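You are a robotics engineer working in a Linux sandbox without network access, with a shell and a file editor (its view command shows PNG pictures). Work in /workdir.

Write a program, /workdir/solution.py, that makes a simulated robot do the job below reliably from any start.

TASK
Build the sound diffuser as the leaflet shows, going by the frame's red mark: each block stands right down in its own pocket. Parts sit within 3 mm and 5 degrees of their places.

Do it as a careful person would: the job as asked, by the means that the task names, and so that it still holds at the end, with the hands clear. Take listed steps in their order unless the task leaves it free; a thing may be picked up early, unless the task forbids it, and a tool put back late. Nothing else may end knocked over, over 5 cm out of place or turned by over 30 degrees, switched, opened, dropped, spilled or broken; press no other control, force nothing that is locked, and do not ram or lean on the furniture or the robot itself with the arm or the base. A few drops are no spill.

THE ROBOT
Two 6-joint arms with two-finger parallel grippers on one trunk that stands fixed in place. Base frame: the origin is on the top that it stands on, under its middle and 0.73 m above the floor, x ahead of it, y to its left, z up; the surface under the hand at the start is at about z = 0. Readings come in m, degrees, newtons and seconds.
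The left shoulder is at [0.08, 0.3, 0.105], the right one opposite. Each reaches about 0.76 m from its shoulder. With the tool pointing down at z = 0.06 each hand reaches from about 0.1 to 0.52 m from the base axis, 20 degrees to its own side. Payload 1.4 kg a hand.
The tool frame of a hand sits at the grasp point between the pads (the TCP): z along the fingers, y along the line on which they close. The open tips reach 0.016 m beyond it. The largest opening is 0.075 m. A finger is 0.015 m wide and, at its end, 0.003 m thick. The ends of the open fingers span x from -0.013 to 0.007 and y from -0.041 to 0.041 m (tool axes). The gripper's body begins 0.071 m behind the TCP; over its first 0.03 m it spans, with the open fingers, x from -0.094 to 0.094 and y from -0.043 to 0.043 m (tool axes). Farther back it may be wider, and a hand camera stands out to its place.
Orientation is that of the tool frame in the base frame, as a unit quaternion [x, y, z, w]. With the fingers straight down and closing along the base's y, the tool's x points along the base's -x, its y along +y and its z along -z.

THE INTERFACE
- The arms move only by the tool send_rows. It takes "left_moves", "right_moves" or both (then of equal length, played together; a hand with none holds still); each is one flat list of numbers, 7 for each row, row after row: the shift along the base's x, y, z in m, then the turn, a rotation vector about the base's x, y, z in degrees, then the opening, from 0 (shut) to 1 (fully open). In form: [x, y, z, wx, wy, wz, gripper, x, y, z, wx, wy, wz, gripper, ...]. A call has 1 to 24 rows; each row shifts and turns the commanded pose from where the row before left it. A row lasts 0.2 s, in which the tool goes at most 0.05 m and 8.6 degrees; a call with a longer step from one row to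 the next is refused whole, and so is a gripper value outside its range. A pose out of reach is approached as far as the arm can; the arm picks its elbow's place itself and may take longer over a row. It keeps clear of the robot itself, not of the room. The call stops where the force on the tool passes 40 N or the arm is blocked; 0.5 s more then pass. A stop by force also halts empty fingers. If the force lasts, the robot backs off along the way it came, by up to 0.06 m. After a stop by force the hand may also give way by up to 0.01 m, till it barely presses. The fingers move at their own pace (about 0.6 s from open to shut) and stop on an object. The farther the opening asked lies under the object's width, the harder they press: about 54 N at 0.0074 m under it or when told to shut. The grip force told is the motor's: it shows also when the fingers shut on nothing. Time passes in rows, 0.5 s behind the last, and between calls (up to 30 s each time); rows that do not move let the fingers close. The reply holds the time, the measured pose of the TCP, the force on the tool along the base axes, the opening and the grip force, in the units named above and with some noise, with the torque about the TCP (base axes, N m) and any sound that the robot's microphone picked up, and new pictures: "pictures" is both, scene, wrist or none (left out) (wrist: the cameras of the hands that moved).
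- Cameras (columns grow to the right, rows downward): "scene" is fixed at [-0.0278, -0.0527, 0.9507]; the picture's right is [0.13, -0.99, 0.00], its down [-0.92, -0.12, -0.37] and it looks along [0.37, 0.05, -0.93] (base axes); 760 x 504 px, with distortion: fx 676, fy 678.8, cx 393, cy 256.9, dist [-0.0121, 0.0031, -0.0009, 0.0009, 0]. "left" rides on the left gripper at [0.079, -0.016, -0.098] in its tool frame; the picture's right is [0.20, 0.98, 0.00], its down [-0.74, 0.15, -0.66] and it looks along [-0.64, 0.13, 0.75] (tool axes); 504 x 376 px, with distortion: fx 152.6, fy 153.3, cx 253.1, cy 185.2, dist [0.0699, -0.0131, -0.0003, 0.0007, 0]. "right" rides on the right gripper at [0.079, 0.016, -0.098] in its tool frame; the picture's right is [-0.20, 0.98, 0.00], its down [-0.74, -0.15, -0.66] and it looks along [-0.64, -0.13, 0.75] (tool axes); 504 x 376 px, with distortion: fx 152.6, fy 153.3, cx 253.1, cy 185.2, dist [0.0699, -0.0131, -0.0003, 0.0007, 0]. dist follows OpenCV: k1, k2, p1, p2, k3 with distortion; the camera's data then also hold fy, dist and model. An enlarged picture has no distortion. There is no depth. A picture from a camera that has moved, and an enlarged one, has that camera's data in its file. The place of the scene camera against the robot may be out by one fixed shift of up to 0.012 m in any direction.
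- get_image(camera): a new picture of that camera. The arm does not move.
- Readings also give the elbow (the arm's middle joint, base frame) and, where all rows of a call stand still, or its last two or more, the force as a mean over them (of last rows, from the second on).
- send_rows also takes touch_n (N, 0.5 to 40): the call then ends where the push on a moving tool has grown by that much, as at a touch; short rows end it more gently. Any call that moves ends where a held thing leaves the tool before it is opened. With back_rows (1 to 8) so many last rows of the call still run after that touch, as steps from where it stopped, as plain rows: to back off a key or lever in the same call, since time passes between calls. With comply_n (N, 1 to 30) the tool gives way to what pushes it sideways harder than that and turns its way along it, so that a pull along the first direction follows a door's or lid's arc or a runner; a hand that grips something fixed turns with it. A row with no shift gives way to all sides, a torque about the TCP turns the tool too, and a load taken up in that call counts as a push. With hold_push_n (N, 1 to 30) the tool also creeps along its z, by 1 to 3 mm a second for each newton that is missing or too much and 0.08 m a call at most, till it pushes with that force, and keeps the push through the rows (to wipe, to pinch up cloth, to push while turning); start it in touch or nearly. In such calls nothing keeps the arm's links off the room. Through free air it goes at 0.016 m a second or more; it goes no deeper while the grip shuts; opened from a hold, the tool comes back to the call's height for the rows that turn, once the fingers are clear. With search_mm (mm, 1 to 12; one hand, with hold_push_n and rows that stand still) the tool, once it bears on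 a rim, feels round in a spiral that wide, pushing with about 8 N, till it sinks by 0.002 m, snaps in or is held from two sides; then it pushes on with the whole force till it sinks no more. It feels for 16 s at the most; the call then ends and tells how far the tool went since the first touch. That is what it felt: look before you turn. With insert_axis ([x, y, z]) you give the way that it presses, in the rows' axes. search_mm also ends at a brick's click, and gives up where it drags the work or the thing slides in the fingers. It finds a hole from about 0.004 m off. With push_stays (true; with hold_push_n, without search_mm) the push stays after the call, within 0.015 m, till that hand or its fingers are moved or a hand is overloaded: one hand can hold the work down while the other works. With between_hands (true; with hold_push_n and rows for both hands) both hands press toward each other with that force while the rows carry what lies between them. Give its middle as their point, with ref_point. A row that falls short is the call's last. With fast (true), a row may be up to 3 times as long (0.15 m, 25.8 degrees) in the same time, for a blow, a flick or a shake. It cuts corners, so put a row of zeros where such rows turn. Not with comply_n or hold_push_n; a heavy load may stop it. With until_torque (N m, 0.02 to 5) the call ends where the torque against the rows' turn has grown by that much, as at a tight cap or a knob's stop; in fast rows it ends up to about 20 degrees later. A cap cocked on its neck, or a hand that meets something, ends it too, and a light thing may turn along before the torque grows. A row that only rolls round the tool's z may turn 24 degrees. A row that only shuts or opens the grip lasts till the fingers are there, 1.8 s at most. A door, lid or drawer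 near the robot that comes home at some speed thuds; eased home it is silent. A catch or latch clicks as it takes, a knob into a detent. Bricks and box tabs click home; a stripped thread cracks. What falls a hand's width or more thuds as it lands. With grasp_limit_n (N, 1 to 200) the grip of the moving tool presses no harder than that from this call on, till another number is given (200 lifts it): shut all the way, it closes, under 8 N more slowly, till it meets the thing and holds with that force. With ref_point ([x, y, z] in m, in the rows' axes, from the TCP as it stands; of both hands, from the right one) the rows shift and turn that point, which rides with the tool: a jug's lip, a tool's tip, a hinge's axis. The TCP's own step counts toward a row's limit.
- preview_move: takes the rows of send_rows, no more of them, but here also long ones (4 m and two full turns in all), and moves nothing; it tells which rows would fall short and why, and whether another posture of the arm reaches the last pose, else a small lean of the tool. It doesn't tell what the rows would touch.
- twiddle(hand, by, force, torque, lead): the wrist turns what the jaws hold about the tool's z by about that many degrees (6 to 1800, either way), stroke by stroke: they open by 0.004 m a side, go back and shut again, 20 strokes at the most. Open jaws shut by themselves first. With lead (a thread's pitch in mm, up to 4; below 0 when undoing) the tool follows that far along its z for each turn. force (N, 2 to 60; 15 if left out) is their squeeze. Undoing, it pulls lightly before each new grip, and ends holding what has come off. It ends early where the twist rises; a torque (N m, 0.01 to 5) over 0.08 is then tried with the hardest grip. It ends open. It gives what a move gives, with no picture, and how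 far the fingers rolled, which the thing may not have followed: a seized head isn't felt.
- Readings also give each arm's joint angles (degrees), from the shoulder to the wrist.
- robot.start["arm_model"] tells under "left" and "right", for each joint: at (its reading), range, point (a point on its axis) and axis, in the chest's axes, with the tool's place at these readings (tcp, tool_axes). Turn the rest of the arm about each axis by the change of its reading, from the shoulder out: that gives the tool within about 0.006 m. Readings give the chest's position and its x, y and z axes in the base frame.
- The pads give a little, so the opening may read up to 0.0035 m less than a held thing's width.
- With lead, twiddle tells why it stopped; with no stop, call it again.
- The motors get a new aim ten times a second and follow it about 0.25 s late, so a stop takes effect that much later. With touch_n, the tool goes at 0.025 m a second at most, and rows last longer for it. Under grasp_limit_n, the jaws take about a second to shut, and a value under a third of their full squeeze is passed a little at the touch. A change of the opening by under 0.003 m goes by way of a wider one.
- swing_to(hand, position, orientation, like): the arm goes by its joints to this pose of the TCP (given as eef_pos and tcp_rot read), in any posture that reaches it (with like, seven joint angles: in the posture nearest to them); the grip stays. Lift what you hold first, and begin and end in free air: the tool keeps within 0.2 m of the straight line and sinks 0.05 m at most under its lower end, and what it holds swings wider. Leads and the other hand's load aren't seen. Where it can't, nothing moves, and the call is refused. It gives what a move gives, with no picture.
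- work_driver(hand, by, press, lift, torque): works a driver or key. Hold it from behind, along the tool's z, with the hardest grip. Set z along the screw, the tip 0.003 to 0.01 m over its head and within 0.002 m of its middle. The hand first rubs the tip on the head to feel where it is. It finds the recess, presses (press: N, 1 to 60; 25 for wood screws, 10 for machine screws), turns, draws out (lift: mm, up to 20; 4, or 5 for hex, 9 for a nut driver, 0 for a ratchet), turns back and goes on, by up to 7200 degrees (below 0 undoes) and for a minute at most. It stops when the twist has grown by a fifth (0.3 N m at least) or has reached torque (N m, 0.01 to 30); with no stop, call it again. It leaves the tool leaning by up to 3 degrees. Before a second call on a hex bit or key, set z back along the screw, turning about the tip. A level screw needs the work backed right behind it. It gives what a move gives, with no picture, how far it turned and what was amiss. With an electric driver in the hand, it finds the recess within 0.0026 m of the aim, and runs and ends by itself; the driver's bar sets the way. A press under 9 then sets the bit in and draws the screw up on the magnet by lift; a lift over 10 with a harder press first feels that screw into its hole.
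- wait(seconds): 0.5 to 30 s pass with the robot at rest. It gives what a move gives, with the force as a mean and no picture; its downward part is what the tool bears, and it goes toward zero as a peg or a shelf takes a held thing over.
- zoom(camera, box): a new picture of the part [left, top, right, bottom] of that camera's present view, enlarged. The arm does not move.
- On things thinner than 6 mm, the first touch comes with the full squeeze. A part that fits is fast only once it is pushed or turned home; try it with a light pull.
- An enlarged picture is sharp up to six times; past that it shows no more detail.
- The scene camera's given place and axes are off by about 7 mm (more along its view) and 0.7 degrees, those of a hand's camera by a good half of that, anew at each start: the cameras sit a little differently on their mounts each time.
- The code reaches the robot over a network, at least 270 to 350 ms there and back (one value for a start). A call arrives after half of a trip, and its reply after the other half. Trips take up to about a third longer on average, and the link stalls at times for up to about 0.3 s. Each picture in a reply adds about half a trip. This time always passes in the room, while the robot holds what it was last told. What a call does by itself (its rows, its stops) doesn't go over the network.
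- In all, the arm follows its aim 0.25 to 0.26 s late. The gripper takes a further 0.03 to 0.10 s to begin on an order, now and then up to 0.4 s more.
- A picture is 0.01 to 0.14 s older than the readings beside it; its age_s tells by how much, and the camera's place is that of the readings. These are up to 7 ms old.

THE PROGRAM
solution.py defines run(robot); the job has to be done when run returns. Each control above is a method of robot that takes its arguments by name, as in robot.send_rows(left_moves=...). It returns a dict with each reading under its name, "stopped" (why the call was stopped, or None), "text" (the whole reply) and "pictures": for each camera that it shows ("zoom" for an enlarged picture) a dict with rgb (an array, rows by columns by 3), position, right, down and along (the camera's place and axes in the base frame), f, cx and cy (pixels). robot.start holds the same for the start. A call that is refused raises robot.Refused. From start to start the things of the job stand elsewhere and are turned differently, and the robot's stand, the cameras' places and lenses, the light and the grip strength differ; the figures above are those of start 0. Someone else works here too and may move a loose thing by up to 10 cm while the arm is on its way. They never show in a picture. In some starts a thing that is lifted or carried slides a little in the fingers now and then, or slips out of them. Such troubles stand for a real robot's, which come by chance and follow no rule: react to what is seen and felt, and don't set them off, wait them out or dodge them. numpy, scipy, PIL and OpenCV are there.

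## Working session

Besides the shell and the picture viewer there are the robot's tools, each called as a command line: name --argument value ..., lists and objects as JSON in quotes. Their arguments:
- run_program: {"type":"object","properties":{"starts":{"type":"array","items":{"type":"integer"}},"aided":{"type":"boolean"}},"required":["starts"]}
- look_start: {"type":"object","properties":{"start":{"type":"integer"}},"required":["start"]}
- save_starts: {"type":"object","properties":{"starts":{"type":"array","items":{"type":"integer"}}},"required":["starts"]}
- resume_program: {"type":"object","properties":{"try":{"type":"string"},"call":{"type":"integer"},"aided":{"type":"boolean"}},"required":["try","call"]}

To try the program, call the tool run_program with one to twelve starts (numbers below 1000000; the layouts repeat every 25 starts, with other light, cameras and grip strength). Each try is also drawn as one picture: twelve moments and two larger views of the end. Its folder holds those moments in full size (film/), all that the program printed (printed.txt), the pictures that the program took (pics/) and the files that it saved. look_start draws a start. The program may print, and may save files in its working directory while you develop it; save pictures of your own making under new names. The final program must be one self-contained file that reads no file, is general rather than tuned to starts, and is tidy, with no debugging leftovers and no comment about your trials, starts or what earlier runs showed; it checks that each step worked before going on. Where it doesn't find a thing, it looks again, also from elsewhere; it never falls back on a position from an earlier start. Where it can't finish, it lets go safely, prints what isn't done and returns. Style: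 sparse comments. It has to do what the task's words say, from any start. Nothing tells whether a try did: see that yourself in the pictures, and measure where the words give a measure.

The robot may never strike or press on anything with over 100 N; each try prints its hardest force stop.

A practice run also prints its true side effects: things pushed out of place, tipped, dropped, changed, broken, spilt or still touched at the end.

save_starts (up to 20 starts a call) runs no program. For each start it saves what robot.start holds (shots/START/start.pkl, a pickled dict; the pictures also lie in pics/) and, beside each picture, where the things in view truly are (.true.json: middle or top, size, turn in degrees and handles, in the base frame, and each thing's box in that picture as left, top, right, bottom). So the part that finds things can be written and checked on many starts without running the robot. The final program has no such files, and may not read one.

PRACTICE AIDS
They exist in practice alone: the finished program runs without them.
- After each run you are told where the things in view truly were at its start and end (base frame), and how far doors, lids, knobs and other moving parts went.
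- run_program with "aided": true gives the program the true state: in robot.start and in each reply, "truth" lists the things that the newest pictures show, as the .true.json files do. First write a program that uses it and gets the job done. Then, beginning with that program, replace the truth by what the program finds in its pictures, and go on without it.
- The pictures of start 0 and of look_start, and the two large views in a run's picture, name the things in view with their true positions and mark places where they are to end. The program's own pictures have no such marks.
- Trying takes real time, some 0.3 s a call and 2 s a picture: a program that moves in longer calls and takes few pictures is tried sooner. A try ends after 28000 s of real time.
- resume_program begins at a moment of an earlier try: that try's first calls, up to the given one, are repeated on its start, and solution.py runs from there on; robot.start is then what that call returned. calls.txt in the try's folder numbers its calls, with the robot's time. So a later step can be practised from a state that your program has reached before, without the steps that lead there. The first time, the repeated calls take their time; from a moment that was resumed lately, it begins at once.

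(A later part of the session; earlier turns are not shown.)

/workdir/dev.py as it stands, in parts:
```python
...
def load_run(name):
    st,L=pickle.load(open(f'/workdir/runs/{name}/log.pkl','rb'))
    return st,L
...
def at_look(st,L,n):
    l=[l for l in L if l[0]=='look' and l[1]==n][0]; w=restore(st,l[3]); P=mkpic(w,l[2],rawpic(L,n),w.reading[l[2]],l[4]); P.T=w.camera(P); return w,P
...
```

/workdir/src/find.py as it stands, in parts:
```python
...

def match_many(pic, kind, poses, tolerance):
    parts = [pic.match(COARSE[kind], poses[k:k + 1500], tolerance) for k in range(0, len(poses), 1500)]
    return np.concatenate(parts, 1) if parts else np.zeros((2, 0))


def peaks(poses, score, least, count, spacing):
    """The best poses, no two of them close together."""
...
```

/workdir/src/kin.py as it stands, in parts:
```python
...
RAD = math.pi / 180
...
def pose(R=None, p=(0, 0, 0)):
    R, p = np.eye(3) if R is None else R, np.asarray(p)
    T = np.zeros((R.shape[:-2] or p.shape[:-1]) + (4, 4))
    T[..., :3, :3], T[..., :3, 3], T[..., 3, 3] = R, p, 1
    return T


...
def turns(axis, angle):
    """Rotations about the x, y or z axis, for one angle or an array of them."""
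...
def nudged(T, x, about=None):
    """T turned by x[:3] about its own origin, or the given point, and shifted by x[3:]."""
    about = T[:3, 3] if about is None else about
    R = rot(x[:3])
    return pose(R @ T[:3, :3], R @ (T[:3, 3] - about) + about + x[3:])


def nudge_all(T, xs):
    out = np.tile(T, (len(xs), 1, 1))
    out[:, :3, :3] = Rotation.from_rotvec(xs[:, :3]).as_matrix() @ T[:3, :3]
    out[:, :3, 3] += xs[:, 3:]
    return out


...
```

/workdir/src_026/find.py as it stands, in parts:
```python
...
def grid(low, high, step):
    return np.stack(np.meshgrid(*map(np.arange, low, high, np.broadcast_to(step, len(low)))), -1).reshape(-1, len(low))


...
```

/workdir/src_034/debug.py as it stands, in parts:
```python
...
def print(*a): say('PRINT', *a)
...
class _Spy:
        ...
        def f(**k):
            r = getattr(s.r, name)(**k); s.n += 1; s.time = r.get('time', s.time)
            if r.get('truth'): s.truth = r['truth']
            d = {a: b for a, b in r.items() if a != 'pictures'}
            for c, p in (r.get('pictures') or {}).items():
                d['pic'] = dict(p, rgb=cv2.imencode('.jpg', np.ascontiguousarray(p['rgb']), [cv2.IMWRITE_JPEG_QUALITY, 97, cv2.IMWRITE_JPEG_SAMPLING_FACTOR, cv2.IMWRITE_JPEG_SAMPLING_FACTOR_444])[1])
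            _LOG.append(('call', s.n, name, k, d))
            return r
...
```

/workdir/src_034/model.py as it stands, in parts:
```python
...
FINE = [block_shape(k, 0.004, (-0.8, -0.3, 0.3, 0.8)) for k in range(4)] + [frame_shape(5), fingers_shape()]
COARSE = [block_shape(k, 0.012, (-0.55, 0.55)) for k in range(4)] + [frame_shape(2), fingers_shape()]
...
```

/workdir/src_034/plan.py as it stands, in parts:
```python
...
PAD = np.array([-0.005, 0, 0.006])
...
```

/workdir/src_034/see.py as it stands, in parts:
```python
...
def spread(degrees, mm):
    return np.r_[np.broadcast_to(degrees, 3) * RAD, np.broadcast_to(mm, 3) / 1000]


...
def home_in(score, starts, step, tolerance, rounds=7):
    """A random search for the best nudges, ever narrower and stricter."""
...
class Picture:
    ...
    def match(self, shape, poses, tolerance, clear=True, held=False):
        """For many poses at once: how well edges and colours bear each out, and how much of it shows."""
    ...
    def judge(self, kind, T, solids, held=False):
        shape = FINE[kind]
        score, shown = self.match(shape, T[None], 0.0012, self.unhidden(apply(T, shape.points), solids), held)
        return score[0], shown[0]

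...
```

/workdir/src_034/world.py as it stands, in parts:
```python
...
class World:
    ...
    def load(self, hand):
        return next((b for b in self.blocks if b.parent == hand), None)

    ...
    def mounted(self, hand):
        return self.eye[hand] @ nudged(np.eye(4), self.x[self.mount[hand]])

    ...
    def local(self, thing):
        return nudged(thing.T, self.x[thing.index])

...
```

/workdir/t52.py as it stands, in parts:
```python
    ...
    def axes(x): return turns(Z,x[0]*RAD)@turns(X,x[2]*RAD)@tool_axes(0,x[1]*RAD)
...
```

```bash
cd /workdir && cat dev.py && cat src/debug.py && cat mkresume.py && cat t96.py && cat t94.py && cat build.sh tro.sh
```

```text
# dev: everything but the job
import pickle, json, time, glob, sys
for _f in ('kin','model','see','world','find','plan','move','job'): exec(compile(open(f'/workdir/src/{_f}.py').read(),_f,'exec'))
np.set_printoptions(precision=3,suppress=True,linewidth=220)
KN={'short block':0,'medium block':1,'long block':2,'extra long block':3,'diffuser frame':4}
def bodies_of(things):
    return [(KN[t['name']],pose(turns(Z,(t['yaw']+90)*RAD),[*t['centre'][:2],0 if 'frame' in t['name'] else t['centre'][2]])) for t in things if t['name'] in KN]
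def montage(ims,cols,path,scale=1.0):
    h=max(i.shape[0] for i in ims); w=max(i.shape[1] for i in ims)
    M=np.zeros(((len(ims)+cols-1)//cols*h,cols*w,3),np.uint8)
    for k,i in enumerate(ims): M[k//cols*h:k//cols*h+i.shape[0],k%cols*w:k%cols*w+i.shape[1]]=i
    if scale!=1: M=cv2.resize(M,None,fx=scale,fy=scale,interpolation=cv2.INTER_AREA)
    cv2.imwrite(path,M[...,::-1])
def draw(P,bodies,z=1,mask=True):
    im=cv2.resize(P.rgb,None,fx=z,fy=z,interpolation=cv2.INTER_CUBIC)
    if mask: cv2.drawContours(im,cv2.findContours(cv2.resize(P.usable.astype('u1'),None,fx=z,fy=z),cv2.RETR_LIST,cv2.CHAIN_APPROX_NONE)[0],-1,(255,0,255),1)
    sol=[(FINE[k].boxes,T) for k,T in bodies]
    for k,T in bodies:
        pts=apply(T,FINE[k].at); px,d=P.project(pts[P.unhidden(pts,sol)])
        for u in px[(d>.02)&(np.abs(px).max(1)<2000)]: cv2.circle(im,tuple(int(v) for v in ((u+.5)*z-.5)*16),10,(0,255,0) if k<5 else (0,0,255),-1,cv2.LINE_AA,4)
    return im
def mkpic(w,h,p,reading,gap):
    return Picture(p,h,w.tint[h]) if h=='scene' else Picture(p,h,w.tint[h],reading,inv(w.mounted(h)),gap)
def load_run(name):
    st,L=pickle.load(open(f'/workdir/runs/{name}/log.pkl','rb'))
    return st,L
def restore(st,snap):
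    w=World(st); w.x=snap['x'].copy(); w.P=snap['P'].astype(float); w.P=(w.P+w.P.T)/2; w.leaflets=snap['leaflets']; w.zones=snap['zones']; w.reading=dict(snap['reading']); w.sightings=dict(snap['sightings'])
    for t,(T,par,known,pocket) in zip([w.frame]+w.blocks,snap['things']):
        t.T,t.parent,t.known,t.pocket=T,w.frame if par=='frame' else par,known,pocket
    return w
def rawpic(L,n):
    p=dict([l for l in L if l[0]=='call' and l[1]==n][0][4]['pic']); p['rgb']=cv2.imdecode(p['rgb'],1); return p
def at_look(st,L,n):
    l=[l for l in L if l[0]=='look' and l[1]==n][0]; w=restore(st,l[3]); P=mkpic(w,l[2],rawpic(L,n),w.reading[l[2]],l[4]); P.T=w.camera(P); return w,P
def bodies(w): return [(t.kind,w.pose(t)) for t in w.things()]
def truth0(st,L):
    tr={}
    for t in st.get('truth') or []: tr[(t['name'],*np.round(t['centre'],2))]=t
    for l in L:
        if l[0]=='pick': break
        if l[0]=='call':
            for t in l[4].get('truth') or []: tr[(t['name'],*np.round(t['centre'],2))]=t
    return bodies_of(tr.values())
def job_at(name,k=-1,tag='detour'):
    st,L=load_run(name); l=[l for l in L if l[0]==tag][k]; w=restore(st,l[3])
    j=Job.__new__(Job); j.world=w; j.eyes=[]
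    d=[l for l in L if l[0]=='detour']
    if d: j.spots,j.bare=d[0][4],d[0][5]
    class A:
        world=w
        def allows(s,h,c): return Planner(w,h,OPEN_GAP).own_room(np.array(c)).min()>0
        def q(s,h): return w.kin[h].inverse(w.reading[h])
    j.arms=A(); return j,w,st,L
def top(w,extra=(),c=(.35,.0),s=900,n=700):
    im=np.full((n,n,3),255,np.uint8)
    def P(p): return np.c_[n/2-(p[:,1]-c[1])*s,n/2-(p[:,0]-c[0])*s].astype(np.int32)
    cols=[(220,200,120),(0,140,140),(230,110,20),(90,50,20),(60,60,60)]
    for T,b in [(T,LEAFLET) for T in w.leaflets]:
        q=apply(T,(b[0]+b[1])/2+CORNERS*(b[1]-b[0])/2); cv2.polylines(im,[cv2.convexHull(P(q[q[:,2]>-.01]))],1,(150,150,255),1)
    for t in w.things():
        b=FINE[t.kind].bounds; cv2.fillConvexPoly(im,cv2.convexHull(P(apply(w.pose(t),(b[0]+b[1])/2+CORNERS*(b[1]-b[0])/2))),cols[t.kind])
    for h in HANDS: cv2.circle(im,tuple(P(w.foot(h)[None])[0].tolist()),int(.036*s),(0,0,0),1)
    for pts in extra:
        for u,z in zip(P(pts),pts[:,2]): cv2.circle(im,tuple(u.tolist()),1,(255,int(np.clip(z*1500,0,255)),255) if z>.04 else (255,0,0),-1)
    return im
def yaw_of(T):
    return math.atan2(T[1, 0], T[0, 0])


def wrap(a, period=2 * math.pi):
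    return (a + period / 2) % period - period / 2




# ---- dev only
def yaw_of(T):
    return math.atan2(T[1, 0], T[0, 0])


def wrap(a, period=2 * math.pi):
    return (a + period / 2) % period - period / 2


import pickle as _pk, time as _tm, traceback as _tb, copy as _cp
_LOG = []; _TXT = []; _run = run; _print = print
def print(*a): say('PRINT', *a)
def say(*a): _TXT.append(' '.join(str(x) for x in a))
def _r(v, k=1000, n=1): return np.round(np.asarray(v) * k, n).tolist()
def _wrap(cls, name, after=None, before=None):
    f = getattr(cls, name)
    def g(self, *a, **k):
        if before: before(self, *a, **k)
        try: r = f(self, *a, **k)
        except Trouble as e:
            if not getattr(e, 'said', 0): say('!! Trouble in', name, e); e.said = 1
            raise
        if after: after(self, r, *a, **k)
        return r
    setattr(cls, name, g)
class _Spy:
    def __init__(s, r): s.r = r; s.start = r.start; s.Refused = r.Refused; s.n = 0; s.truth = None; s.time = 0
    def __getattr__(s, name):
        def f(**k):
            r = getattr(s.r, name)(**k); s.n += 1; s.time = r.get('time', s.time)
            if r.get('truth'): s.truth = r['truth']
            d = {a: b for a, b in r.items() if a != 'pictures'}
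            for c, p in (r.get('pictures') or {}).items():
                d['pic'] = dict(p, rgb=cv2.imencode('.jpg', np.ascontiguousarray(p['rgb']), [cv2.IMWRITE_JPEG_QUALITY, 97, cv2.IMWRITE_JPEG_SAMPLING_FACTOR, cv2.IMWRITE_JPEG_SAMPLING_FACTOR_444])[1])
            _LOG.append(('call', s.n, name, k, d))
            return r
        return f
def _name(w, t): return 'frame' if t is w.frame else 'fingers' if t.kind == FINGERS else f'b{w.blocks.index(t)}'
def _snap(w): return dict(x=w.x.copy(), P=w.P.astype('f4'), things=[(t.T, 'frame' if t.parent is w.frame else t.parent, t.known, t.pocket) for t in [w.frame] + w.blocks], leaflets=list(w.leaflets), zones=list(w.zones), reading=dict(w.reading), sightings=dict(w.sightings))
_S = {}
def _b_sight(w, pic, t, *a, **k): _S['trials'] = []; _S['rel'] = inv(w.camera(pic)) @ w.pose(t)
def _a_sight(w, r, pic, t, *a, **k):
    C = w.camera(pic); T = w.pose(t); B = C @ _S['rel']
    if r is False or t.parent in HANDS or t is w.frame or (r and (t.score < .6 or apart(T, B)[0] > .0025)): say('      see', _name(w, t), r, *_S['trials'], _r(T[:3, 3] - B[:3, 3]), _r(rotvec(T[:3, :3] @ B[:3, :3].T), 1 / RAD))
_wrap(World, 'sight', _a_sight, _b_sight)
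def _foot(w):
    for b in w.blocks:
        if b.known and b.parent in HANDS and w.frame.known:
            T = inv(w.pose(w.frame)) @ w.pose(b); p = apply(T, [0, 0, -np.sign(T[2, 2]) * LENGTHS[b.kind] / 2])
            if np.abs(p[:2]).max() < .1: return f'foot {_r([wrap(p[0] - PITCH / 2, PITCH), wrap(p[1] - PITCH / 2, PITCH), p[2] - FLOOR], n=2)} tilt {_r(T[:2, 2], 1 / RAD)} yaw {wrap(yaw_of(T), math.pi / 2) / RAD:.1f}'
    return ''
def _a_send(a, r, hand, poses, **k):
    kin = a.world.kin[hand]; qa = kin.inverse(poses[-1])
    _LOG.append(('send', a.robot.n, hand, qa, a.q(hand), r))
    say(f'  #{a.robot.n} t{a.robot.time:.0f}', hand[0], len(poses), k or '', 'TOUCH' if r and 'changed by as much' in r else (r or '')[:110], 'tcp', _r(a.world.tool(hand)[:3, 3], n=0), 'miss', _r(a.world.reading[hand][:3, 3] - poses[-1][:3, 3]), 'F', a.reply[hand + '_ft_force'], 'gap', a.gap(hand), _foot(a.world))
_wrap(Arms, 'send', _a_send)
def _a_look(a, r, hand, pts):
    _LOG.append(('look', a.robot.n, hand, _snap(a.world), a.gap(hand))); say(f'  #{a.robot.n} look', hand[0], 'f', round(r.f), 'drift', _r(a.world.reading[hand][:3, 3] - read_pose(a.reply, hand)[:3, 3]))
_wrap(Arms, 'look', _a_look)
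def _b_pick(j, hand, s, *a):
    _LOG.append(('pick', j.arms.robot.n, hand, _snap(j.world)))
    say('PICK', hand, _name(j.world, s.anchor), _r(s.pose(j.world)[:3, 3], n=0), 'lean', round(math.degrees(math.atan2(s.hold[0, 2], -s.hold[2, 2]))), 'q', _r(s.q, 1 / RAD, 0), 'cost', round(s.cost, 1), f'cpu {_tm.process_time():.0f}')
_wrap(Job, 'pick', None, _b_pick)
def _a_slide(j, r, hand, s, e):
    say('SLID', s.anchor.known, _r(j.world.pose(s.anchor)[:3, 3], n=0))
_wrap(Job, 'slide', _a_slide, lambda j, hand, s, e: (_b_pick(j, hand, s), say('SLIDE to', _r(e.pose(j.world)[:3, 3], n=0))))
_wrap(Job, 'place', None, lambda j, hand, s, *a: say('PLACE', s.pocket or _r(s.pose(j.world)[:3, 3], n=0), 'q', _r(s.q, 1 / RAD, 0), 'cost', round(s.cost, 1)))
_wrap(Job, 'sight_load', lambda j, r, hand, *a: say('    =>', _foot(j.world), 'held', _r(j.world.local(j.world.load(hand))[:3, 3])))
def _a_seated(w, r, b, pocket):
    T = inv(w.pose(w.frame) @ pocket_pose(*pocket)) @ w.pose(b)
    if np.linalg.norm(T[:2, 3]) < .02: say('SEATED', _name(w, b), r, _r(T[:3, 3]), _r(T[:2, 2], 1 / RAD))
_wrap(World, 'stands_in', _a_seated)
def _a_trial(w, r, *a): _S['trials'].append(f'{r[0]:.2f}/{r[1]:.2f}')
_wrap(World, 'trial', _a_trial)
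class _Late(Exception): pass
_T0 = _tm.time(); _LIMIT = 1800
def _b_step(j):
    if _tm.time() - _T0 > _LIMIT: raise _Late()
_wrap(Job, 'step', None, _b_step)
def _b_detour(j, blocks):
    _LOG.append(('detour', j.arms.robot.n, None, _snap(j.world), j.spots, j.bare)); say('DETOUR', [(_name(j.world, b), _r(j.world.pose(b)[:3, 3], n=0)) for b in blocks])
_wrap(Job, 'detour', lambda j, r, *a: say('   detour', r and _name(j.world, r[1].anchor)), _b_detour)
_wrap(Lookout, 'search', None, lambda j, pics, near=None, *a: say('SEARCH', near))
_wrap(Lookout, 'find_frame', None, lambda j, *a: say('FIND FRAME', a))
_wrap(World, 'forget', None, lambda w, t: say('FORGET', _name(w, t), _r(w.pose(t)[:3, 3], n=0)))
_wrap(Lookout, 'find_blocks', lambda j, r, *a, **k: say('FOUND', sum(b.known for b in j.world.blocks), 'faint', _r(r, n=0), 'leaflets', [_r(T[:2, 3], n=0) for T in j.world.leaflets]))
_wrap(Lookout, 'travel')
_wrap(Lookout, 'survey', lambda j, r: _LOG.append(('bare', j.arms.robot.n, None, None, j.spots, j.bare)))
_wrap(Lookout, 'view', None, lambda j, h, t, *a: say('VIEW', h, _r(t, n=0)))
_init = Lookout.__init__
def _i(s, r): _init(s, r); _S['job'] = s
Lookout.__init__ = _i
def run(robot):
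    spy = _Spy(robot); t = _tm.time()
    try: _run(spy)
    except Exception: say(_tb.format_exc()); _print(_tb.format_exc()[-200:])
    w = _S['job'].world
    _LOG.append(('end', spy.n, None, _snap(w)))
    _print('seated', sum(bool(b.pocket) for b in w.blocks), 'calls', spy.n, 'sim', spy.time, 'real', round(_tm.time() - t), 'cpu', round(_tm.process_time()), 'troubles', [l[6:60] for l in _TXT if l.startswith('PRINT') and 'sixteen' not in l][:5])
    open('log.txt', 'w').write('\n'.join(_TXT) + '\n')
    _pk.dump((robot.start, _LOG), open('log.pkl', 'wb'))
# dev: python3 mkresume.py RUN CALL [steps] -> solution.py that goes on from the logged state at that look
exec(open('dev.py').read())
import base64, zlib, subprocess
name,n=sys.argv[1],int(sys.argv[2]); steps=int(sys.argv[3]) if len(sys.argv)>3 else 90
st,L=load_run(name)
l=[l for l in L if l[0] in('look','pick','detour') and l[1]==n][0]
d=[l for l in L if l[0] in('detour','bare')][0]
blob=base64.b64encode(zlib.compress(pickle.dumps(({k:v for k,v in st.items() if k!='truth'},l[3],d[4],d[5])))).decode()
subprocess.run('./build.sh')
open('solution.py','a').write(f'''

import base64, zlib
_ST, _SNAP, _SPOTS, _BARE = _pk.loads(zlib.decompress(base64.b64decode("{blob}")))
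STEPS = {steps}
def _run(robot):
    robot.start = _ST
    j = Job(robot); w = j.world; s = _SNAP
    w.x = s['x'].copy(); w.P = s['P'].astype(float); w.P = (w.P + w.P.T) / 2 + 1e-12 * np.eye(len(w.x)); w.leaflets = s['leaflets']; w.zones = s['zones']; w.sightings = dict(s['sightings'])
    for t, (T, par, known, pocket) in zip([w.frame] + w.blocks, s['things']):
        t.T, t.parent, t.known, t.pocket = T, w.frame if par == 'frame' else par, known, pocket
    j.spots, j.bare = _SPOTS, _BARE
    j.arms.note(robot.wait(seconds=0.5))
    for h in HANDS: j.arms.grip[h] = SQUEEZE if w.load(h) else min(OPENING, j.arms.gap(h))
    j.raise_hands = lambda: None
    j.work()
''')
exec(open('dev.py').read())
name=sys.argv[1]; st,L=load_run(name)
bi=int(sys.argv[2]); ns=list(map(int,sys.argv[3:]))
w,P=at_look(st,L,ns[-1]); pics=[]
for n in ns:
    w1,P=at_look(st,L,n); w1.sight(P,w1.frame,[NUDGED]); pics.append(P)
w=w1
for h in HANDS: w.new_posture(h)
for P in pics: P.T=w.camera(P)
b=w.blocks[bi]; kind=b.kind; F=w.pose(w.frame); solids=w.solids(); near=b.T[:3,3]
def show(tag,fits):
    for s,T in sorted(fits,key=lambda f:-f[0])[:6]:
        print(tag,round(s,2),(inv(F)@T)[:3,3],'tilt',round(math.degrees(math.acos(np.abs(T[2,:3]).max()))),'rests',w.rests(kind,T),[np.round(P.judge(kind,T,solids),2).tolist() for P in pics])
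for k in range(2):
    show('pocket',pocket_fits(pics,kind,F,solids)); t=time.time(); show('loose',loose_fits(pics,kind,near,solids)); print(time.time()-t)
exec(open('dev.py').read())
name=sys.argv[1]; st,L=load_run(name); ims=[]
for n in map(int,sys.argv[2:]):
    w,P=at_look(st,L,n)
    nxt=[l for l in L if l[0] in('look','pick','end') and l[1]>n][0]
    a=P.rgb.copy(); a=(255*(a/255.)**0.7).astype('u1'); P.rgb=a
    b=draw(P,bodies(w),1); cv2.putText(b,str(n),(2,16),0,.6,(0,255,0),2); ims+=[b]
montage(ims,3,'m.png',min(1,1500/3/ims[0].shape[1]))
#!/bin/bash
cd /workdir
cat src/{kin,model,see,world,find,plan,move,job}.py > solution.py
[ "$1" = final ] || cat src/debug.py >> solution.py
python3 -c "import ast;ast.parse(open('/workdir/solution.py').read())" && wc -l solution.py
#!/bin/bash
for d in runs/$1_start*; do echo "== $d: $(grep -c '^PICK' $d/log.txt) picks, $(grep -c "'touch_n': 8" $d/log.txt) descents; $(grep '^PRINT' $d/log.txt | cut -c7-90 | sed 's/row [0-9]* ([a-z]* hand)//; s/the block //' | sort | uniq -c | sort -rn | awk '{$1=$1};1' | tr '\n' ';')"; done
```

```bash
cd /workdir && grep -n "#35[0-9] \|#36[0-9] \|#37[0-9] " runs/036_start44023/log.txt | head -3; awk '/#350 /,/#393 /' runs/036_start44023/log.txt | cut -c1-230 | head -110
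```

```text
543:  #350 t598 r 3   tcp [433.0, -551.0, 135.0] miss [1.3, -0.7, 3.3] F [3.7, -1.7, 1.1] gap 0.0554 
544:  #351 look r f 555 drift [0.3, 0.6, -0.8]
547:  #352 t601 r 3 {'touch_n': 12}  tcp [427.0, -548.0, 112.0] miss [-2.6, 0.7, -0.3] F [-0.5, -0.2, -1.5] gap 0.0554 
  #350 t598 r 3   tcp [433.0, -551.0, 135.0] miss [1.3, -0.7, 3.3] F [3.7, -1.7, 1.1] gap 0.0554 
  #351 look r f 555 drift [0.3, 0.6, -0.8]
      see b15 True 0.83/0.94 [-3.7, 3.3, 1.5] [0.3, 0.4, 0.2]
      see frame None [0.0, 0.0, 0.0] [0.0, -0.0, 0.0]
  #352 t601 r 3 {'touch_n': 12}  tcp [427.0, -548.0, 112.0] miss [-2.6, 0.7, -0.3] F [-0.5, -0.2, -1.5] gap 0.0554 
  #353 t602 r 2 {'touch_n': 12}  tcp [414.0, -538.0, 102.0] miss [-16.3, 10.5, -2.1] F [2.6, -1.2, 0.8] gap 0.0554 
  #354 t604 r 3   tcp [412.0, -538.0, 103.0] miss [-1.3, 0.4, 1.4] F [-1.2, 1.2, -0.2] gap 0.042 
PLACE (3, 3) q [-27.0, -29.0, 125.0, 71.0, -2.0, -28.0] cost 0
  #355 t609 r 21   tcp [133.0, -355.0, 194.0] miss [-2.4, 1.1, -0.9] F [0.0, 1.3, -2.2] gap 0.042 foot [-1.53, -0.12, 85.64] tilt [-17.2, 8.0] yaw 1.3
  #356 look r f 330 drift [0.5, -0.0, -0.4]
      see b15 True 0.51/0.56 0.52/0.56 0.66/0.63 [-10.1, 2.6, 20.9] [0.9, 8.4, -2.5]
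      see frame True 0.65/0.77 0.65/0.76 [-1.0, 0.7, -2.3] [0.1, 0.4, -0.1]
      see b3 True 0.64/0.59 [-0.0, -0.1, -0.1] [0.0, 0.1, -0.0]
      see b11 True 0.73/0.53 [-0.1, -0.1, -0.1] [0.0, -0.1, 0.1]
    => foot [-21.52, 3.1, 107.13] tilt [-8.5, 8.0] yaw -1.3 held [-19.4, -0.9, 29.0]
PRINT extra long block: it has slid in the fingers
PLACE (3, 3) q [-32.0, -37.0, 134.0, 67.0, -5.0, -34.0] cost 0
  #358 t613 r 5   tcp [161.0, -367.0, 194.0] miss [1.2, 0.6, 0.5] F [-0.8, -1.4, -2.0] gap 0.042 foot [1.04, 0.45, 100.41] tilt [-2.9, 1.4] yaw -0.1
  #359 look r f 291 drift [-0.2, -0.2, -0.4]
      see b15 None 0.41/0.39 0.58/0.53 0.47/0.53 [-0.0, 0.0, -0.0] [0.0, 0.0, 0.0]
      see frame True 0.76/0.84 [0.4, 0.6, -0.7] [0.2, -0.1, 0.1]
      see b3 True 0.83/0.53 [0.0, -0.0, -0.1] [-0.0, 0.0, -0.0]
      see b11 True 0.50/0.54 [0.0, 0.1, 0.0] [-0.0, -0.1, 0.3]
    => foot [0.9, 0.38, 99.3] tilt [-2.4, 1.6] yaw -0.4 held [-19.4, -0.9, 29.0]
  #360 t616 r 3 {'touch_n': 12} TOUCH tcp [158.0, -367.0, 191.0] miss [-4.6, 2.5, 14.9] F [-1.6, 0.5, 2.5] gap 0.0418 foot [-3.45, 0.98, 96.88] tilt [-1.2, 1.0] yaw 0.0
  #361 look r f 304 drift [0.0, -0.1, 0.1]
      see b15 None 0.22/0.39 0.51/0.48 0.57/0.48 [-0.0, 0.0, 0.0] [0.0, -0.0, 0.0]
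      see frame True 0.78/0.87 [0.5, 1.0, -0.8] [0.3, -0.1, 0.1]
      see b3 True 0.83/0.52 [-0.0, 0.0, -0.0] [-0.0, 0.0, 0.0]
    => foot [-3.41, 0.53, 96.92] tilt [-1.3, 1.1] yaw -0.0 held [-19.4, -0.9, 29.0]
  #362 t619 r 7 {'touch_n': 12} TOUCH tcp [151.0, -364.0, 187.0] miss [-11.6, 5.7, 74.5] F [-1.1, 0.7, 3.1] gap 0.0416 foot [-11.51, 2.43, 93.24] tilt [-0.9, 1.5] yaw -0.3
  #363 t621 r 7 {'touch_n': 12} TOUCH tcp [144.0, -362.0, 184.0] miss [-18.9, 8.1, 70.8] F [-0.9, -0.1, -0.9] gap 0.0416 foot [-18.86, 4.13, 89.41] tilt [-0.8, 1.8] yaw -0.4
  #364 t622 r 6 {'touch_n': 12} TOUCH tcp [139.0, -359.0, 181.0] miss [-23.6, 10.4, 67.8] F [-0.7, 0.4, 0.0] gap 0.0416 foot [22.62, 6.42, 86.37] tilt [-0.6, 1.7] yaw -0.5
  #365 t624 r 6 {'touch_n': 12} TOUCH tcp [134.0, -357.0, 176.0] miss [-29.0, 12.8, 62.6] F [-0.2, 0.5, -0.5] gap 0.0416 foot [16.46, 7.95, 80.95] tilt [-0.1, 2.1] yaw -0.6
!! Trouble in place the block does not go in
PRINT extra long block: the block does not go in
PLACE (1, 0) q [18.0, -16.0, 123.0, 55.0, 5.0, 15.0] cost 0.4
  #367 t628 r 13   tcp [266.0, -236.0, 191.0] miss [3.6, -1.8, -2.3] F [-0.4, 0.0, -0.7] gap 0.0416 foot [3.43, -1.54, 96.77] tilt [-0.1, 0.2] yaw -0.4
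  #368 look r f 296 drift [-0.1, 0.5, 0.1]
      see b15 False 0.18/0.18 0.50/0.44 0.57/0.45 [-0.0, 0.0, 0.0] [-0.0, 0.0, 0.0]
!! Trouble in sight_load the block is not seen in the hand
PRINT extra long block: the block is not seen in the hand
PLACE (0, 2) q [-7.0, -9.0, 118.0, 53.0, -0.0, -9.0] cost 1.9
  #370 t632 r 10   tcp [304.0, -331.0, 192.0] miss [-0.5, -1.3, -0.1] F [0.5, 0.6, 0.5] gap 0.0416 foot [-0.76, -0.81, 97.92] tilt [0.1, -0.2] yaw -0.0
  #371 look r f 304 drift [-0.2, 0.0, -0.1]
      see b15 True 0.23/0.26 0.58/0.54 0.57/0.54 [14.3, -0.1, 7.8] [-0.3, -1.6, -0.1]
      see frame True 0.73/0.80 0.74/0.80 [0.9, 0.3, -0.8] [0.1, -0.1, -0.1]
      see b8 True 0.18/0.49 [0.0, -0.1, 0.1] [0.0, 0.0, 0.0]
    => foot [14.1, -0.41, 106.15] tilt [-1.3, 0.4] yaw -0.0 held [-35.2, -0.6, 24.8]
PRINT extra long block: it has slid in the fingers
PLACE (3, 3) q [-35.0, -39.0, 136.0, 68.0, -5.0, -37.0] cost 3
  #373 t637 r 11   tcp [144.0, -363.0, 185.0] miss [0.6, 2.0, 2.3] F [-0.2, 0.0, -0.1] gap 0.0416 foot [0.36, 2.69, 101.13] tilt [-5.1, 2.9] yaw 0.4
  #374 look r f 298 drift [-0.2, 0.0, -0.2]
      see b15 None 0.29/0.32 0.49/0.42 0.60/0.47 [-0.0, 0.0, 0.0] [0.0, 0.0, -0.0]
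      see frame True 0.68/0.78 0.70/0.78 [0.5, 0.9, -0.6] [0.3, -0.1, 0.1]
      see b11 True 0.57/0.58 [0.0, 0.0, -0.0] [-0.0, -0.0, 0.0]
    => foot [0.34, 1.99, 101.37] tilt [-5.1, 3.0] yaw -0.0 held [-35.1, -0.6, 24.8]
  #375 t640 r 3 {'touch_n': 12}  tcp [143.0, -367.0, 176.0] miss [-6.2, 2.6, 6.0] F [-4.7, 1.7, 6.5] gap 0.0416 foot [-6.38, 1.83, 87.96] tilt [-0.1, 0.3] yaw -0.4
  #376 t642 r 2 {'touch_n': 12}  tcp [142.0, -367.0, 174.0] miss [-7.2, 2.1, 3.6] F [-6.0, 1.5, 10.0] gap 0.0416 foot [-8.8, 1.73, 85.1] tilt [1.1, 0.1] yaw -0.2
  #377 t643 r 2 {'touch_n': 12}  tcp [141.0, -367.0, 170.0] miss [-8.4, 2.4, -0.5] F [-7.0, 1.6, 10.0] gap 0.0416 foot [-11.49, 2.37, 80.6] tilt [2.3, -0.3] yaw -0.2
  #378 t644 r 2 {'touch_n': 12}  tcp [140.0, -367.0, 168.0] miss [-9.5, 2.7, -2.6] F [-8.4, 1.1, 9.1] gap 0.0414 foot [-13.07, 2.38, 78.31] tilt [2.7, -0.2] yaw -0.2
  #379 t646 r 3 {'touch_n': 12}  tcp [163.0, -373.0, 145.0] miss [13.9, -4.2, -4.4] F [-2.1, 1.0, 3.6] gap 0.0414 foot [16.99, -2.26, 59.01] tilt [-2.5, -0.5] yaw 0.7
  #380 t647 r 3 {'touch_n': 12}  tcp [163.0, -374.0, 146.0] miss [14.0, -4.3, -3.6] F [-1.4, -0.8, -0.2] gap 0.0414 foot [16.82, -3.23, 59.56] tilt [-2.4, 0.2] yaw 0.8
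  #381 t649 r 3 {'touch_n': 12}  tcp [154.0, -371.0, 149.0] miss [4.9, -1.5, -0.4] F [-0.2, 0.4, -2.2] gap 0.0414 foot [5.97, -1.65, 61.97] tilt [-1.0, 0.3] yaw -0.1
  #382 t650 r 2 {'touch_n': 12}  tcp [149.0, -369.0, 151.0] miss [-0.0, -0.1, 1.1] F [0.6, 0.2, -0.9] gap 0.0414 foot [0.47, 0.04, 63.28] tilt [-0.4, -0.1] yaw -0.2
  #383 t652 r 4 {'touch_n': 12}  tcp [149.0, -368.0, 121.0] miss [-0.5, 0.9, 0.7] F [0.3, -0.1, -0.4] gap 0.0414 foot [-0.75, 0.63, 32.62] tilt [0.1, 0.1] yaw -0.1
  #384 t653 r 2 {'touch_n': 12}  tcp [148.0, -369.0, 118.0] miss [-1.2, 0.8, 8.1] F [-1.8, -0.3, 7.7] gap 0.0414 foot [-1.13, 0.27, 30.07] tilt [-0.2, 0.3] yaw 0.0
  #385 look r f 344 drift [0.2, -0.0, -0.2]
      see b15 False 0.21/0.13 0.42/0.17 0.40/0.17 [-0.0, 0.0, 0.0] [0.0, 0.0, -0.0]
!! Trouble in sight_load the block is not seen in the hand
PRINT extra long block: the block is not seen in the hand
PLACE [290.0, -495.0, 52.0] q [-40.0, -3.0, 118.0, 48.0, 1.0, -5.0] cost 0.0
  #387 t659 r 18   tcp [261.0, -471.0, 86.0] miss [1.3, -0.8, -7.4] F [0.8, 0.1, -0.7] gap 0.0414 
  #388 look r f 402 drift [0.5, -0.0, -0.3]
      see b15 False 0.11/0.12 0.19/0.12 0.16/0.12 [-0.0, 0.0, 0.0] [-0.0, -0.0, 0.0]
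!! Trouble in sight_load the block is not seen in the hand
PRINT extra long block: the block is not seen in the hand
PLACE (1, 0) q [18.0, -18.0, 126.0, 56.0, 5.0, 15.0] cost 3.5
  #390 t665 r 20   tcp [248.0, -236.0, 185.0] miss [-1.4, -1.7, -1.0] F [1.3, -0.5, -0.4] gap 0.0414 foot [-2.0, -1.63, 96.86] tilt [0.4, 0.0] yaw -0.2
  #391 look r f 316 drift [-0.3, -0.1, 0.1]
      see b15 False 0.25/0.10 0.40/0.15 0.44/0.14 [0.0, -0.0, 0.0] [0.0, 0.0, 0.0]
!! Trouble in sight_load the block is not seen in the hand
PRINT extra long block: the block is not seen in the hand
PLACE (1, 0) q [18.0, -18.0, 126.0, 56.0, 5.0, 15.0] cost 6.5
  #393 t669 r 7   tcp [250.0, -235.0, 186.0] miss [1.0, -0.0, 0.3] F [0.3, -0.3, -0.7] gap 0.0414 foot [0.57, 0.35, 98.25] tilt [0.1, 0.1] yaw 0.2
```

```bash
cd /workdir && python3 t94.py 036_start44023 356 359 361 368 371 374 385 388 391
```

```text
(no output)
```

View /workdir/m.png

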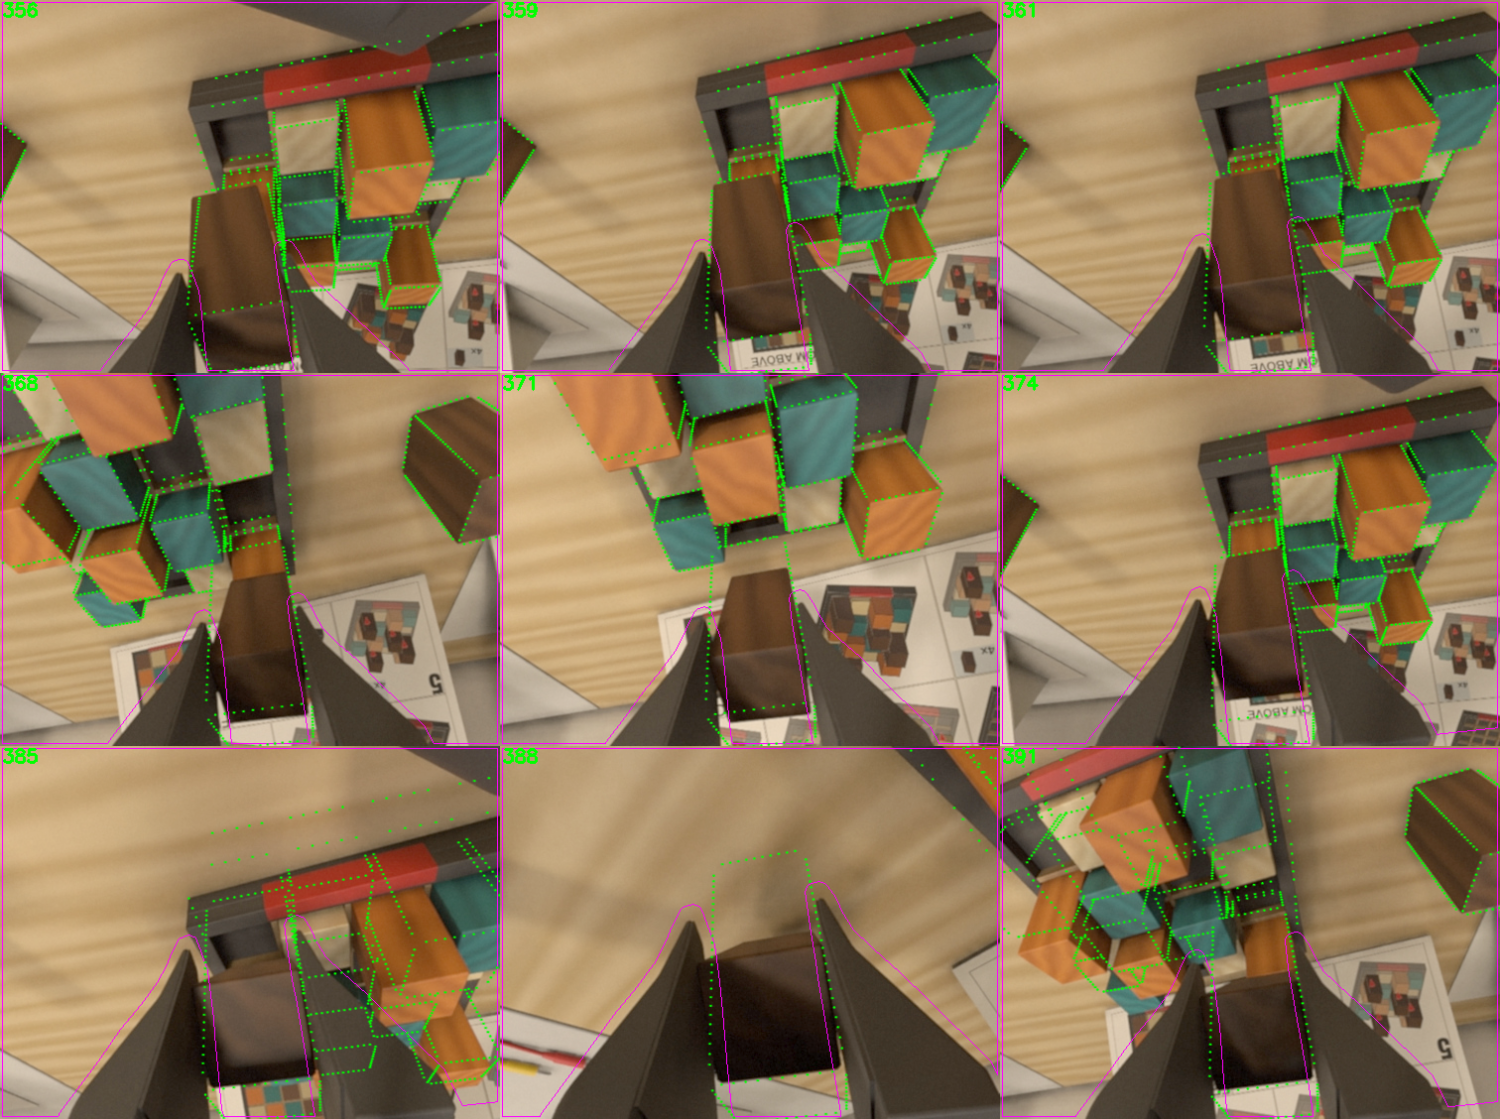

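```bash
cd /workdir && cp -r src src_036 && cat >> src/find.py <<'EOF'


def held_fit(pictures, kind):
    """The score and pose that fit best, of all in which the pads could hold a block. The cameras are in tool axes."""
    half = FINE[kind].bounds[1] * [1, 0, 1]
    poses = pose(turns(Y, np.arange(90, 270, 5) * RAD), PAD)[:, None] @ pose(None, grid(-half, half + 1e-3, 0.003))

    def score(poses, tolerance):
        matches = np.array([match_many(pic, kind, poses, tolerance, True) for pic in pictures])
        return (matches[:, 0] * np.minimum(1, matches[:, 1] / 0.6)).mean(0)

    poses, step, fits = poses.reshape(-1, 4, 4), spread([0, 3, 0], [2, 0, 2]), []
    for T in peaks(poses, score(poses, 0.003), 0, 12, 0.005):
        T = nudged(T, home_in(lambda xs, tolerance: score(nudge_all(T, xs), tolerance), np.zeros((8, 6)), step, 0.003))
        fits.append((score(T[None], 0.001)[0], T))
    return fits
EOF
python3 - <<'EOF'
import re
s=open('/workdir/src/find.py').read()
s=s.replace('''def match_many(pic, kind, poses, tolerance):
    parts = [pic.match(COARSE[kind], poses[k:k + 1500], tolerance) for k in range(0, len(poses), 1500)]''','''def match_many(pic, kind, poses, tolerance, held=False):
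    parts = [pic.match(COARSE[kind], poses[k:k + 1500], tolerance, held=held) for k in range(0, len(poses), 1500)]''')
open('/workdir/src/find.py','w').write(s)
EOF
cat > t100.py <<'EOF'
exec(open('dev.py').read())
name=sys.argv[1]; st,L=load_run(name)
for group in sys.argv[2:]:
    pics=[]
    for n in map(int,group.split(',')):
        w,P=at_look(st,L,n); P.T=w.mounted(P.camera); pics.append(P)
    b=w.load(P.camera); t=time.time(); fits=sorted(held_fit(pics,b.kind),key=lambda f:-f[0])
    T0=w.local(b); z=T0[:3,2]
    print(group,'kind',b.kind,'est',T0[:3,3]*1000,round(math.degrees(math.atan2(z[0],-z[2])),1),'t',round(time.time()-t,1))
    for s,T in fits[:5]: print('    ',round(s,2),T[:3,3]*1000,round(math.degrees(math.atan2(T[0,2],-T[2,2])),1),[np.round(P.judge(b.kind,T,[],True),2).tolist() for P in pics])
EOF
python3 t100.py 036_start44023 356 359 361 356,359 359,361 368 371 374 368,371 385 388 391 388,391
```

```text
356 kind 3 est [-20.937   0.     52.2  ] -5.3 t 0.3
     0.75 [-21.272   0.     32.205] -14.7 [[0.63, 0.58]]
     0.74 [-20.507   0.     30.751] -13.9 [[0.61, 0.58]]
     0.74 [-19.139   0.     29.178] -11.6 [[0.6, 0.6]]
     0.7 [-24.937   0.     15.47 ] -40.4 [[0.55, 0.63]]
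     0.7 [-24.562   0.     14.994] -39.2 [[0.57, 0.63]]
359 kind 3 est [-19.397  -0.866  28.965] -14.1 t 0.3
     0.74 [-14.739   0.     47.861] -11.4 [[0.58, 1.0]]
     0.72 [-19.69    0.     53.356] -0.5 [[0.61, 1.0]]
     0.72 [-19.845   0.     53.446] -0.4 [[0.61, 1.0]]
     0.71 [-18.454   0.     53.28 ] 0.2 [[0.62, 1.0]]
     0.7 [-18.728   0.     52.462] -0.5 [[0.61, 1.0]]
361 kind 3 est [-19.394  -0.866  28.962] -14.1 t 0.3
     0.78 [-17.403   0.     48.395] -8.4 [[0.63, 1.0]]
     0.77 [-17.443   0.     48.635] -8.7 [[0.63, 1.0]]
     0.76 [-18.14    0.     49.983] -8.7 [[0.63, 1.0]]
     0.72 [-21.922   0.     48.357] -3.5 [[0.65, 1.0]]
     0.71 [-15.095   0.     46.11 ] -7.1 [[0.6, 1.0]]
356,359 kind 3 est [-19.397  -0.866  28.965] -14.1 t 0.6
     0.68 [-18.968   0.     53.111] 0.3 [[0.5, 1.0], [0.62, 1.0]]
     0.68 [-18.635   0.     53.274] 0.2 [[0.5, 1.0], [0.62, 1.0]]
     0.66 [-15.332   0.     48.83 ] -10.7 [[0.49, 0.98], [0.57, 1.0]]
     0.66 [-20.123   0.     54.596] 0.5 [[0.49, 1.0], [0.61, 1.0]]
     0.66 [-14.887   0.     48.292] -10.4 [[0.49, 0.97], [0.58, 1.0]]
359,361 kind 3 est [-19.394  -0.866  28.962] -14.1 t 0.6
     0.7 [-16.31    0.     48.886] -9.0 [[0.53, 1.0], [0.62, 1.0]]
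     0.7 [-18.235   0.     50.127] -8.8 [[0.54, 1.0], [0.63, 1.0]]
     0.7 [-16.728   0.     48.908] -8.4 [[0.54, 1.0], [0.63, 1.0]]
     0.7 [-20.169   0.     53.313] 0.1 [[0.6, 1.0], [0.63, 1.0]]
     0.69 [-19.887   0.     53.173] -0.2 [[0.6, 1.0], [0.6, 1.0]]
368 kind 3 est [-19.389  -0.867  28.954] -14.1 t 0.3
     0.69 [-34.848   0.      2.756] -43.1 [[0.39, 0.62]]
     0.67 [-35.289   0.      5.261] -43.9 [[0.39, 0.62]]
     0.67 [-33.556   0.     49.594] 8.2 [[0.66, 1.0]]
     0.66 [-32.459   0.     -2.948] -43.9 [[0.32, 0.6]]
     0.65 [-25.763   0.    -10.069] -25.9 [[0.34, 0.62]]
371 kind 3 est [-19.389  -0.867  28.954] -14.1 t 0.3
     0.67 [-33.847   0.      2.488] -52.7 [[0.41, 0.61]]
     0.66 [-30.309   0.     50.668] 13.3 [[0.56, 1.0]]
     0.66 [-30.492   0.     50.718] 13.3 [[0.56, 1.0]]
     0.66 [-45.818   0.     38.042] 68.0 [[0.56, 1.0]]
     0.66 [-45.29   0.    37.46] 67.9 [[0.55, 1.0]]
374 kind 3 est [-35.151  -0.59   24.762] -12.5 t 0.3
     0.73 [-46.943   0.     47.28 ] 62.4 [[0.65, 1.0]]
     0.72 [-45.06    0.     45.384] 60.8 [[0.64, 1.0]]
     0.71 [-34.474   0.     58.366] 11.2 [[0.62, 1.0]]
     0.68 [-31.75    0.     -3.064] -47.5 [[0.36, 0.64]]
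     0.67 [-31.958   0.     -3.967] -45.5 [[0.34, 0.64]]
368,371 kind 3 est [-19.389  -0.867  28.954] -14.1 t 0.6
     0.66 [-33.949   0.     49.778] 8.5 [[0.67, 1.0], [0.71, 1.0]]
     0.65 [-34.182   0.      3.151] -41.1 [[0.41, 0.62], [0.42, 0.62]]
     0.64 [-33.885   0.      2.519] -52.7 [[0.33, 0.61], [0.41, 0.61]]
     0.64 [-34.022   0.      1.963] -51.6 [[0.33, 0.61], [0.42, 0.61]]
     0.63 [-30.05    0.     50.795] 13.2 [[0.55, 1.0], [0.56, 1.0]]
385 kind 3 est [-35.147  -0.592  24.751] -12.5 t 0.3
     0.88 [-37.426   0.     -4.136] -47.4 [[0.34, 0.62]]
     0.88 [-37.421   0.     -4.079] -47.7 [[0.34, 0.62]]
     0.87 [-37.254   0.     -3.866] -49.3 [[0.34, 0.62]]
     0.87 [-36.524   0.     -6.288] -45.3 [[0.36, 0.62]]
     0.86 [-39.984   0.     -0.284] -41.9 [[0.29, 0.64]]
388 kind 3 est [-35.147  -0.592  24.751] -12.5 t 0.3
     0.58 [-40.238   0.     -4.662] -36.3 [[0.18, 0.62]]
     0.58 [-40.354   0.     -4.699] -36.1 [[0.19, 0.62]]
     0.56 [-40.525   0.     -7.205] -29.3 [[0.19, 0.62]]
     0.52 [27.134  0.    21.189] -75.4 [[0.19, 0.63]]
     0.52 [30.761  0.    15.654] -81.1 [[0.2, 0.63]]
391 kind 3 est [-35.147  -0.592  24.751] -12.5 t 0.3
     0.71 [-32.559   0.     -5.111] -56.4 [[0.13, 0.62]]
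     0.69 [-33.9     0.     -2.516] -55.6 [[0.14, 0.63]]
     0.68 [-32.424   0.     -4.669] -55.8 [[0.14, 0.62]]
     0.67 [-34.22    0.     -4.256] -51.0 [[0.13, 0.62]]
     0.64 [-30.863   0.    -11.412] -48.5 [[0.11, 0.61]]
388,391 kind 3 est [-35.147  -0.592  24.751] -12.5 t 0.6
     0.6 [-33.924   0.     -4.707] -52.9 [[0.18, 0.62], [0.14, 0.62]]
     0.59 [-34.322   0.     -4.989] -52.0 [[0.18, 0.62], [0.14, 0.62]]
     0.58 [-32.614   0.     -4.683] -55.4 [[0.17, 0.62], [0.14, 0.62]]
     0.58 [-40.628   0.     -5.848] -33.7 [[0.2, 0.62], [0.12, 0.62]]
     0.57 [-40.982   0.     -6.026] -31.2 [[0.2, 0.62], [0.11, 0.62]]
```

```bash
cd /workdir && cat > t101.py <<'EOF'
import glob,re,ast,numpy as np
rows=[];sc={k:[] for k in range(4)}
for f in sorted(glob.glob('runs/0[23][0-9]_start*/log.txt')):
    T=open(f).read().split('\n')
    for i,l in enumerate(T):
        if ' look ' in l and i+1<len(T):
            # held if a '=>' follows before next '#'
            j=i+1; held=False
            while j<len(T) and not T[j].lstrip().startswith('#'):
                if '=>' in T[j] or 'not seen in the hand' in T[j]: held=True
                j+=1
            m=re.match(r'\s+see b(\d+) (\w+) (.*?) ?(\[.*?\]) (\[.*?\])',T[i+1])
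            if held and m:
                d=np.array(ast.literal_eval(m[4])); r=np.array(ast.literal_eval(m[5])); tr=m[3].split()
                if tr: sc[int(m[1])//4].append((max(float(t.split('/')[1]) for t in tr),f.split('/')[1]))
                if np.linalg.norm(d)>6 or np.linalg.norm(r)>5: print(f.split('/')[1],l.split()[0],'b'+m[1],m[2],*tr,d,r)
for k in sc:
    s=np.array([a for a,_ in sc[k]]); print(k,len(s),np.percentile(s,[0,1,3,10,50]))
    by={}
    for a,n in sc[k]: by.setdefault(n,[]).append(a)
    print(sorted((round(float(np.median(v)),2),min(v),n) for n,v in by.items())[:6])
EOF
python3 t101.py | cut -c1-260
```

```text
020_start59 #504 b12 True 0.27/0.27 0.38/0.33 0.76/0.62 [  0.7   1.6 -24. ] [ 0.3 -0.2  2.4]
020_start67 #363 b11 True 0.12/0.33 0.48/0.70 0.76/0.97 [ -0.3 -19.3   7.7] [-36.5   0.1  -1.2]
020_start67 #378 b11 True 0.42/0.85 0.82/0.95 [ 1.1  2.9 -0. ] [ 5.4 -0.5 -1.4]
020_start67 #680 b13 True 0.82/0.72 [ 0.5 -1.3 -6.2] [ 0.4 -0.2  0.3]
022_start106 #175 b4 True 0.79/0.91 [  0.2   0.2 -11.8] [0.5 1.4 0.2]
022_start110 #272 b10 True 0.82/0.86 [-0.4 -1.6 -6.2] [-0.1  0.1 -0.3]
023_start146 #439 b15 True 0.68/0.80 0.71/0.80 0.78/0.92 [-0.6  0.5 11.2] [-0.2  0.   1.2]
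023_start146 #452 b15 True 0.41/0.46 0.51/0.55 0.74/0.72 [  0.3   1.  -16.2] [ 1.1 -1.1  3.8]
024_start161 #425 b13 True 0.76/0.82 [-2.1  0.7 -6.2] [-0.4  2.6  0.4]
025_start11017 #236 b11 True 0.16/0.40 0.66/0.63 0.56/0.66 [ -0.1 -12.1   4. ] [-25.6  -0.2   0.2]
025_start4006 #187 b7 True 0.82/0.91 [ 0.   0.3 -6.2] [-0.   0.4  0.1]
026_start19000 #150 b6 True 0.64/0.90 0.78/0.91 [ -0.1  -0.3 -15.9] [-0.2  6.   0.2]
026_start21003 #355 b11 True 0.79/0.84 [ 0.6 -0.1 -6.9] [ 2.  -0.2  0.3]
026_start21003 #448 b9 True 0.80/0.92 [  0.4   0.2 -11.6] [0.1 1.3 0.1]
027_start26011 #418 b14 True 0.87/0.81 [-1.9  0.4 -6. ] [-0.2  3.   0.6]
027_start28014 #249 b4 True 0.70/0.91 0.75/0.91 0.74/0.91 [ -0.1  -0.1 -16.1] [-0.3  1.6  0.4]
027_start35022 #318 b10 True 0.83/0.90 [ 0.1  0.6 -6.2] [-0.4 -0.3 -0.5]
034_start500049 #411 b13 True 0.82/0.86 [-1.6  0.7 -6.5] [0.1 2.7 0.6]
034_start500067 #236 b10 True 0.09/0.28 0.43/0.54 0.72/0.81 [ -0.4 -14.3   4.6] [-28.5   0.4  -0.3]
036_start44023 #356 b15 True 0.51/0.56 0.52/0.56 0.66/0.63 [-10.1   2.6  20.9] [ 0.9  8.4 -2.5]
036_start44023 #371 b15 True 0.23/0.26 0.58/0.54 0.57/0.54 [14.3 -0.1  7.8] [-0.3 -1.6 -0.1]
036_start46004 #386 b12 True 0.86/0.85 [-0.7  0.4 -6. ] [0.  1.2 0.3]
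036_start48006 #98 b1 True 0.40/0.43 0.50/0.84 0.85/0.87 [  0.9   2.8 -33. ] [24.5  1.3 -1.1]
0 1480 [0.55   0.62   0.6637 0.73   0.86  ]
[(0.7, 0.62, '025_start8013'), (0.72, 0.6, '034_start500016'), (0.76, 0.69, '027_start35022'), (0.77, 0.68, '021_start88'), (0.78, 0.6, '034_start500076'), (0.78, 0.73, '027_start30007')]
1 1363 [0.73   0.8162 0.84   0.88   0.91  ]
[(0.88, 0.82, '025_start12018'), (0.88, 0.83, '034_start500093'), (0.88, 0.86, '027_start32000'), (0.89, 0.8, '025_start5008'), (0.89, 0.81, '026_start19000'), (0.89, 0.83, '030_start28014')]
2 1411 [0.24  0.401 0.53  0.71  0.9  ]
[(0.51, 0.24, '021_start93'), (0.55, 0.44, '022_start109'), (0.62, 0.49, '021_start83'), (0.63, 0.47, '034_start500016'), (0.65, 0.4, '020_start59'), (0.66, 0.41, '020_start77')]
3 1433 [0.1    0.2228 0.61   0.72   0.82  ]
[(0.35, 0.1, '036_start44023'), (0.74, 0.6, '027_start29003'), (0.75, 0.69, '021_start82'), (0.75, 0.75, '027_start28014'), (0.76, 0.63, '034_start500047'), (0.76, 0.68, '021_start113')]
```

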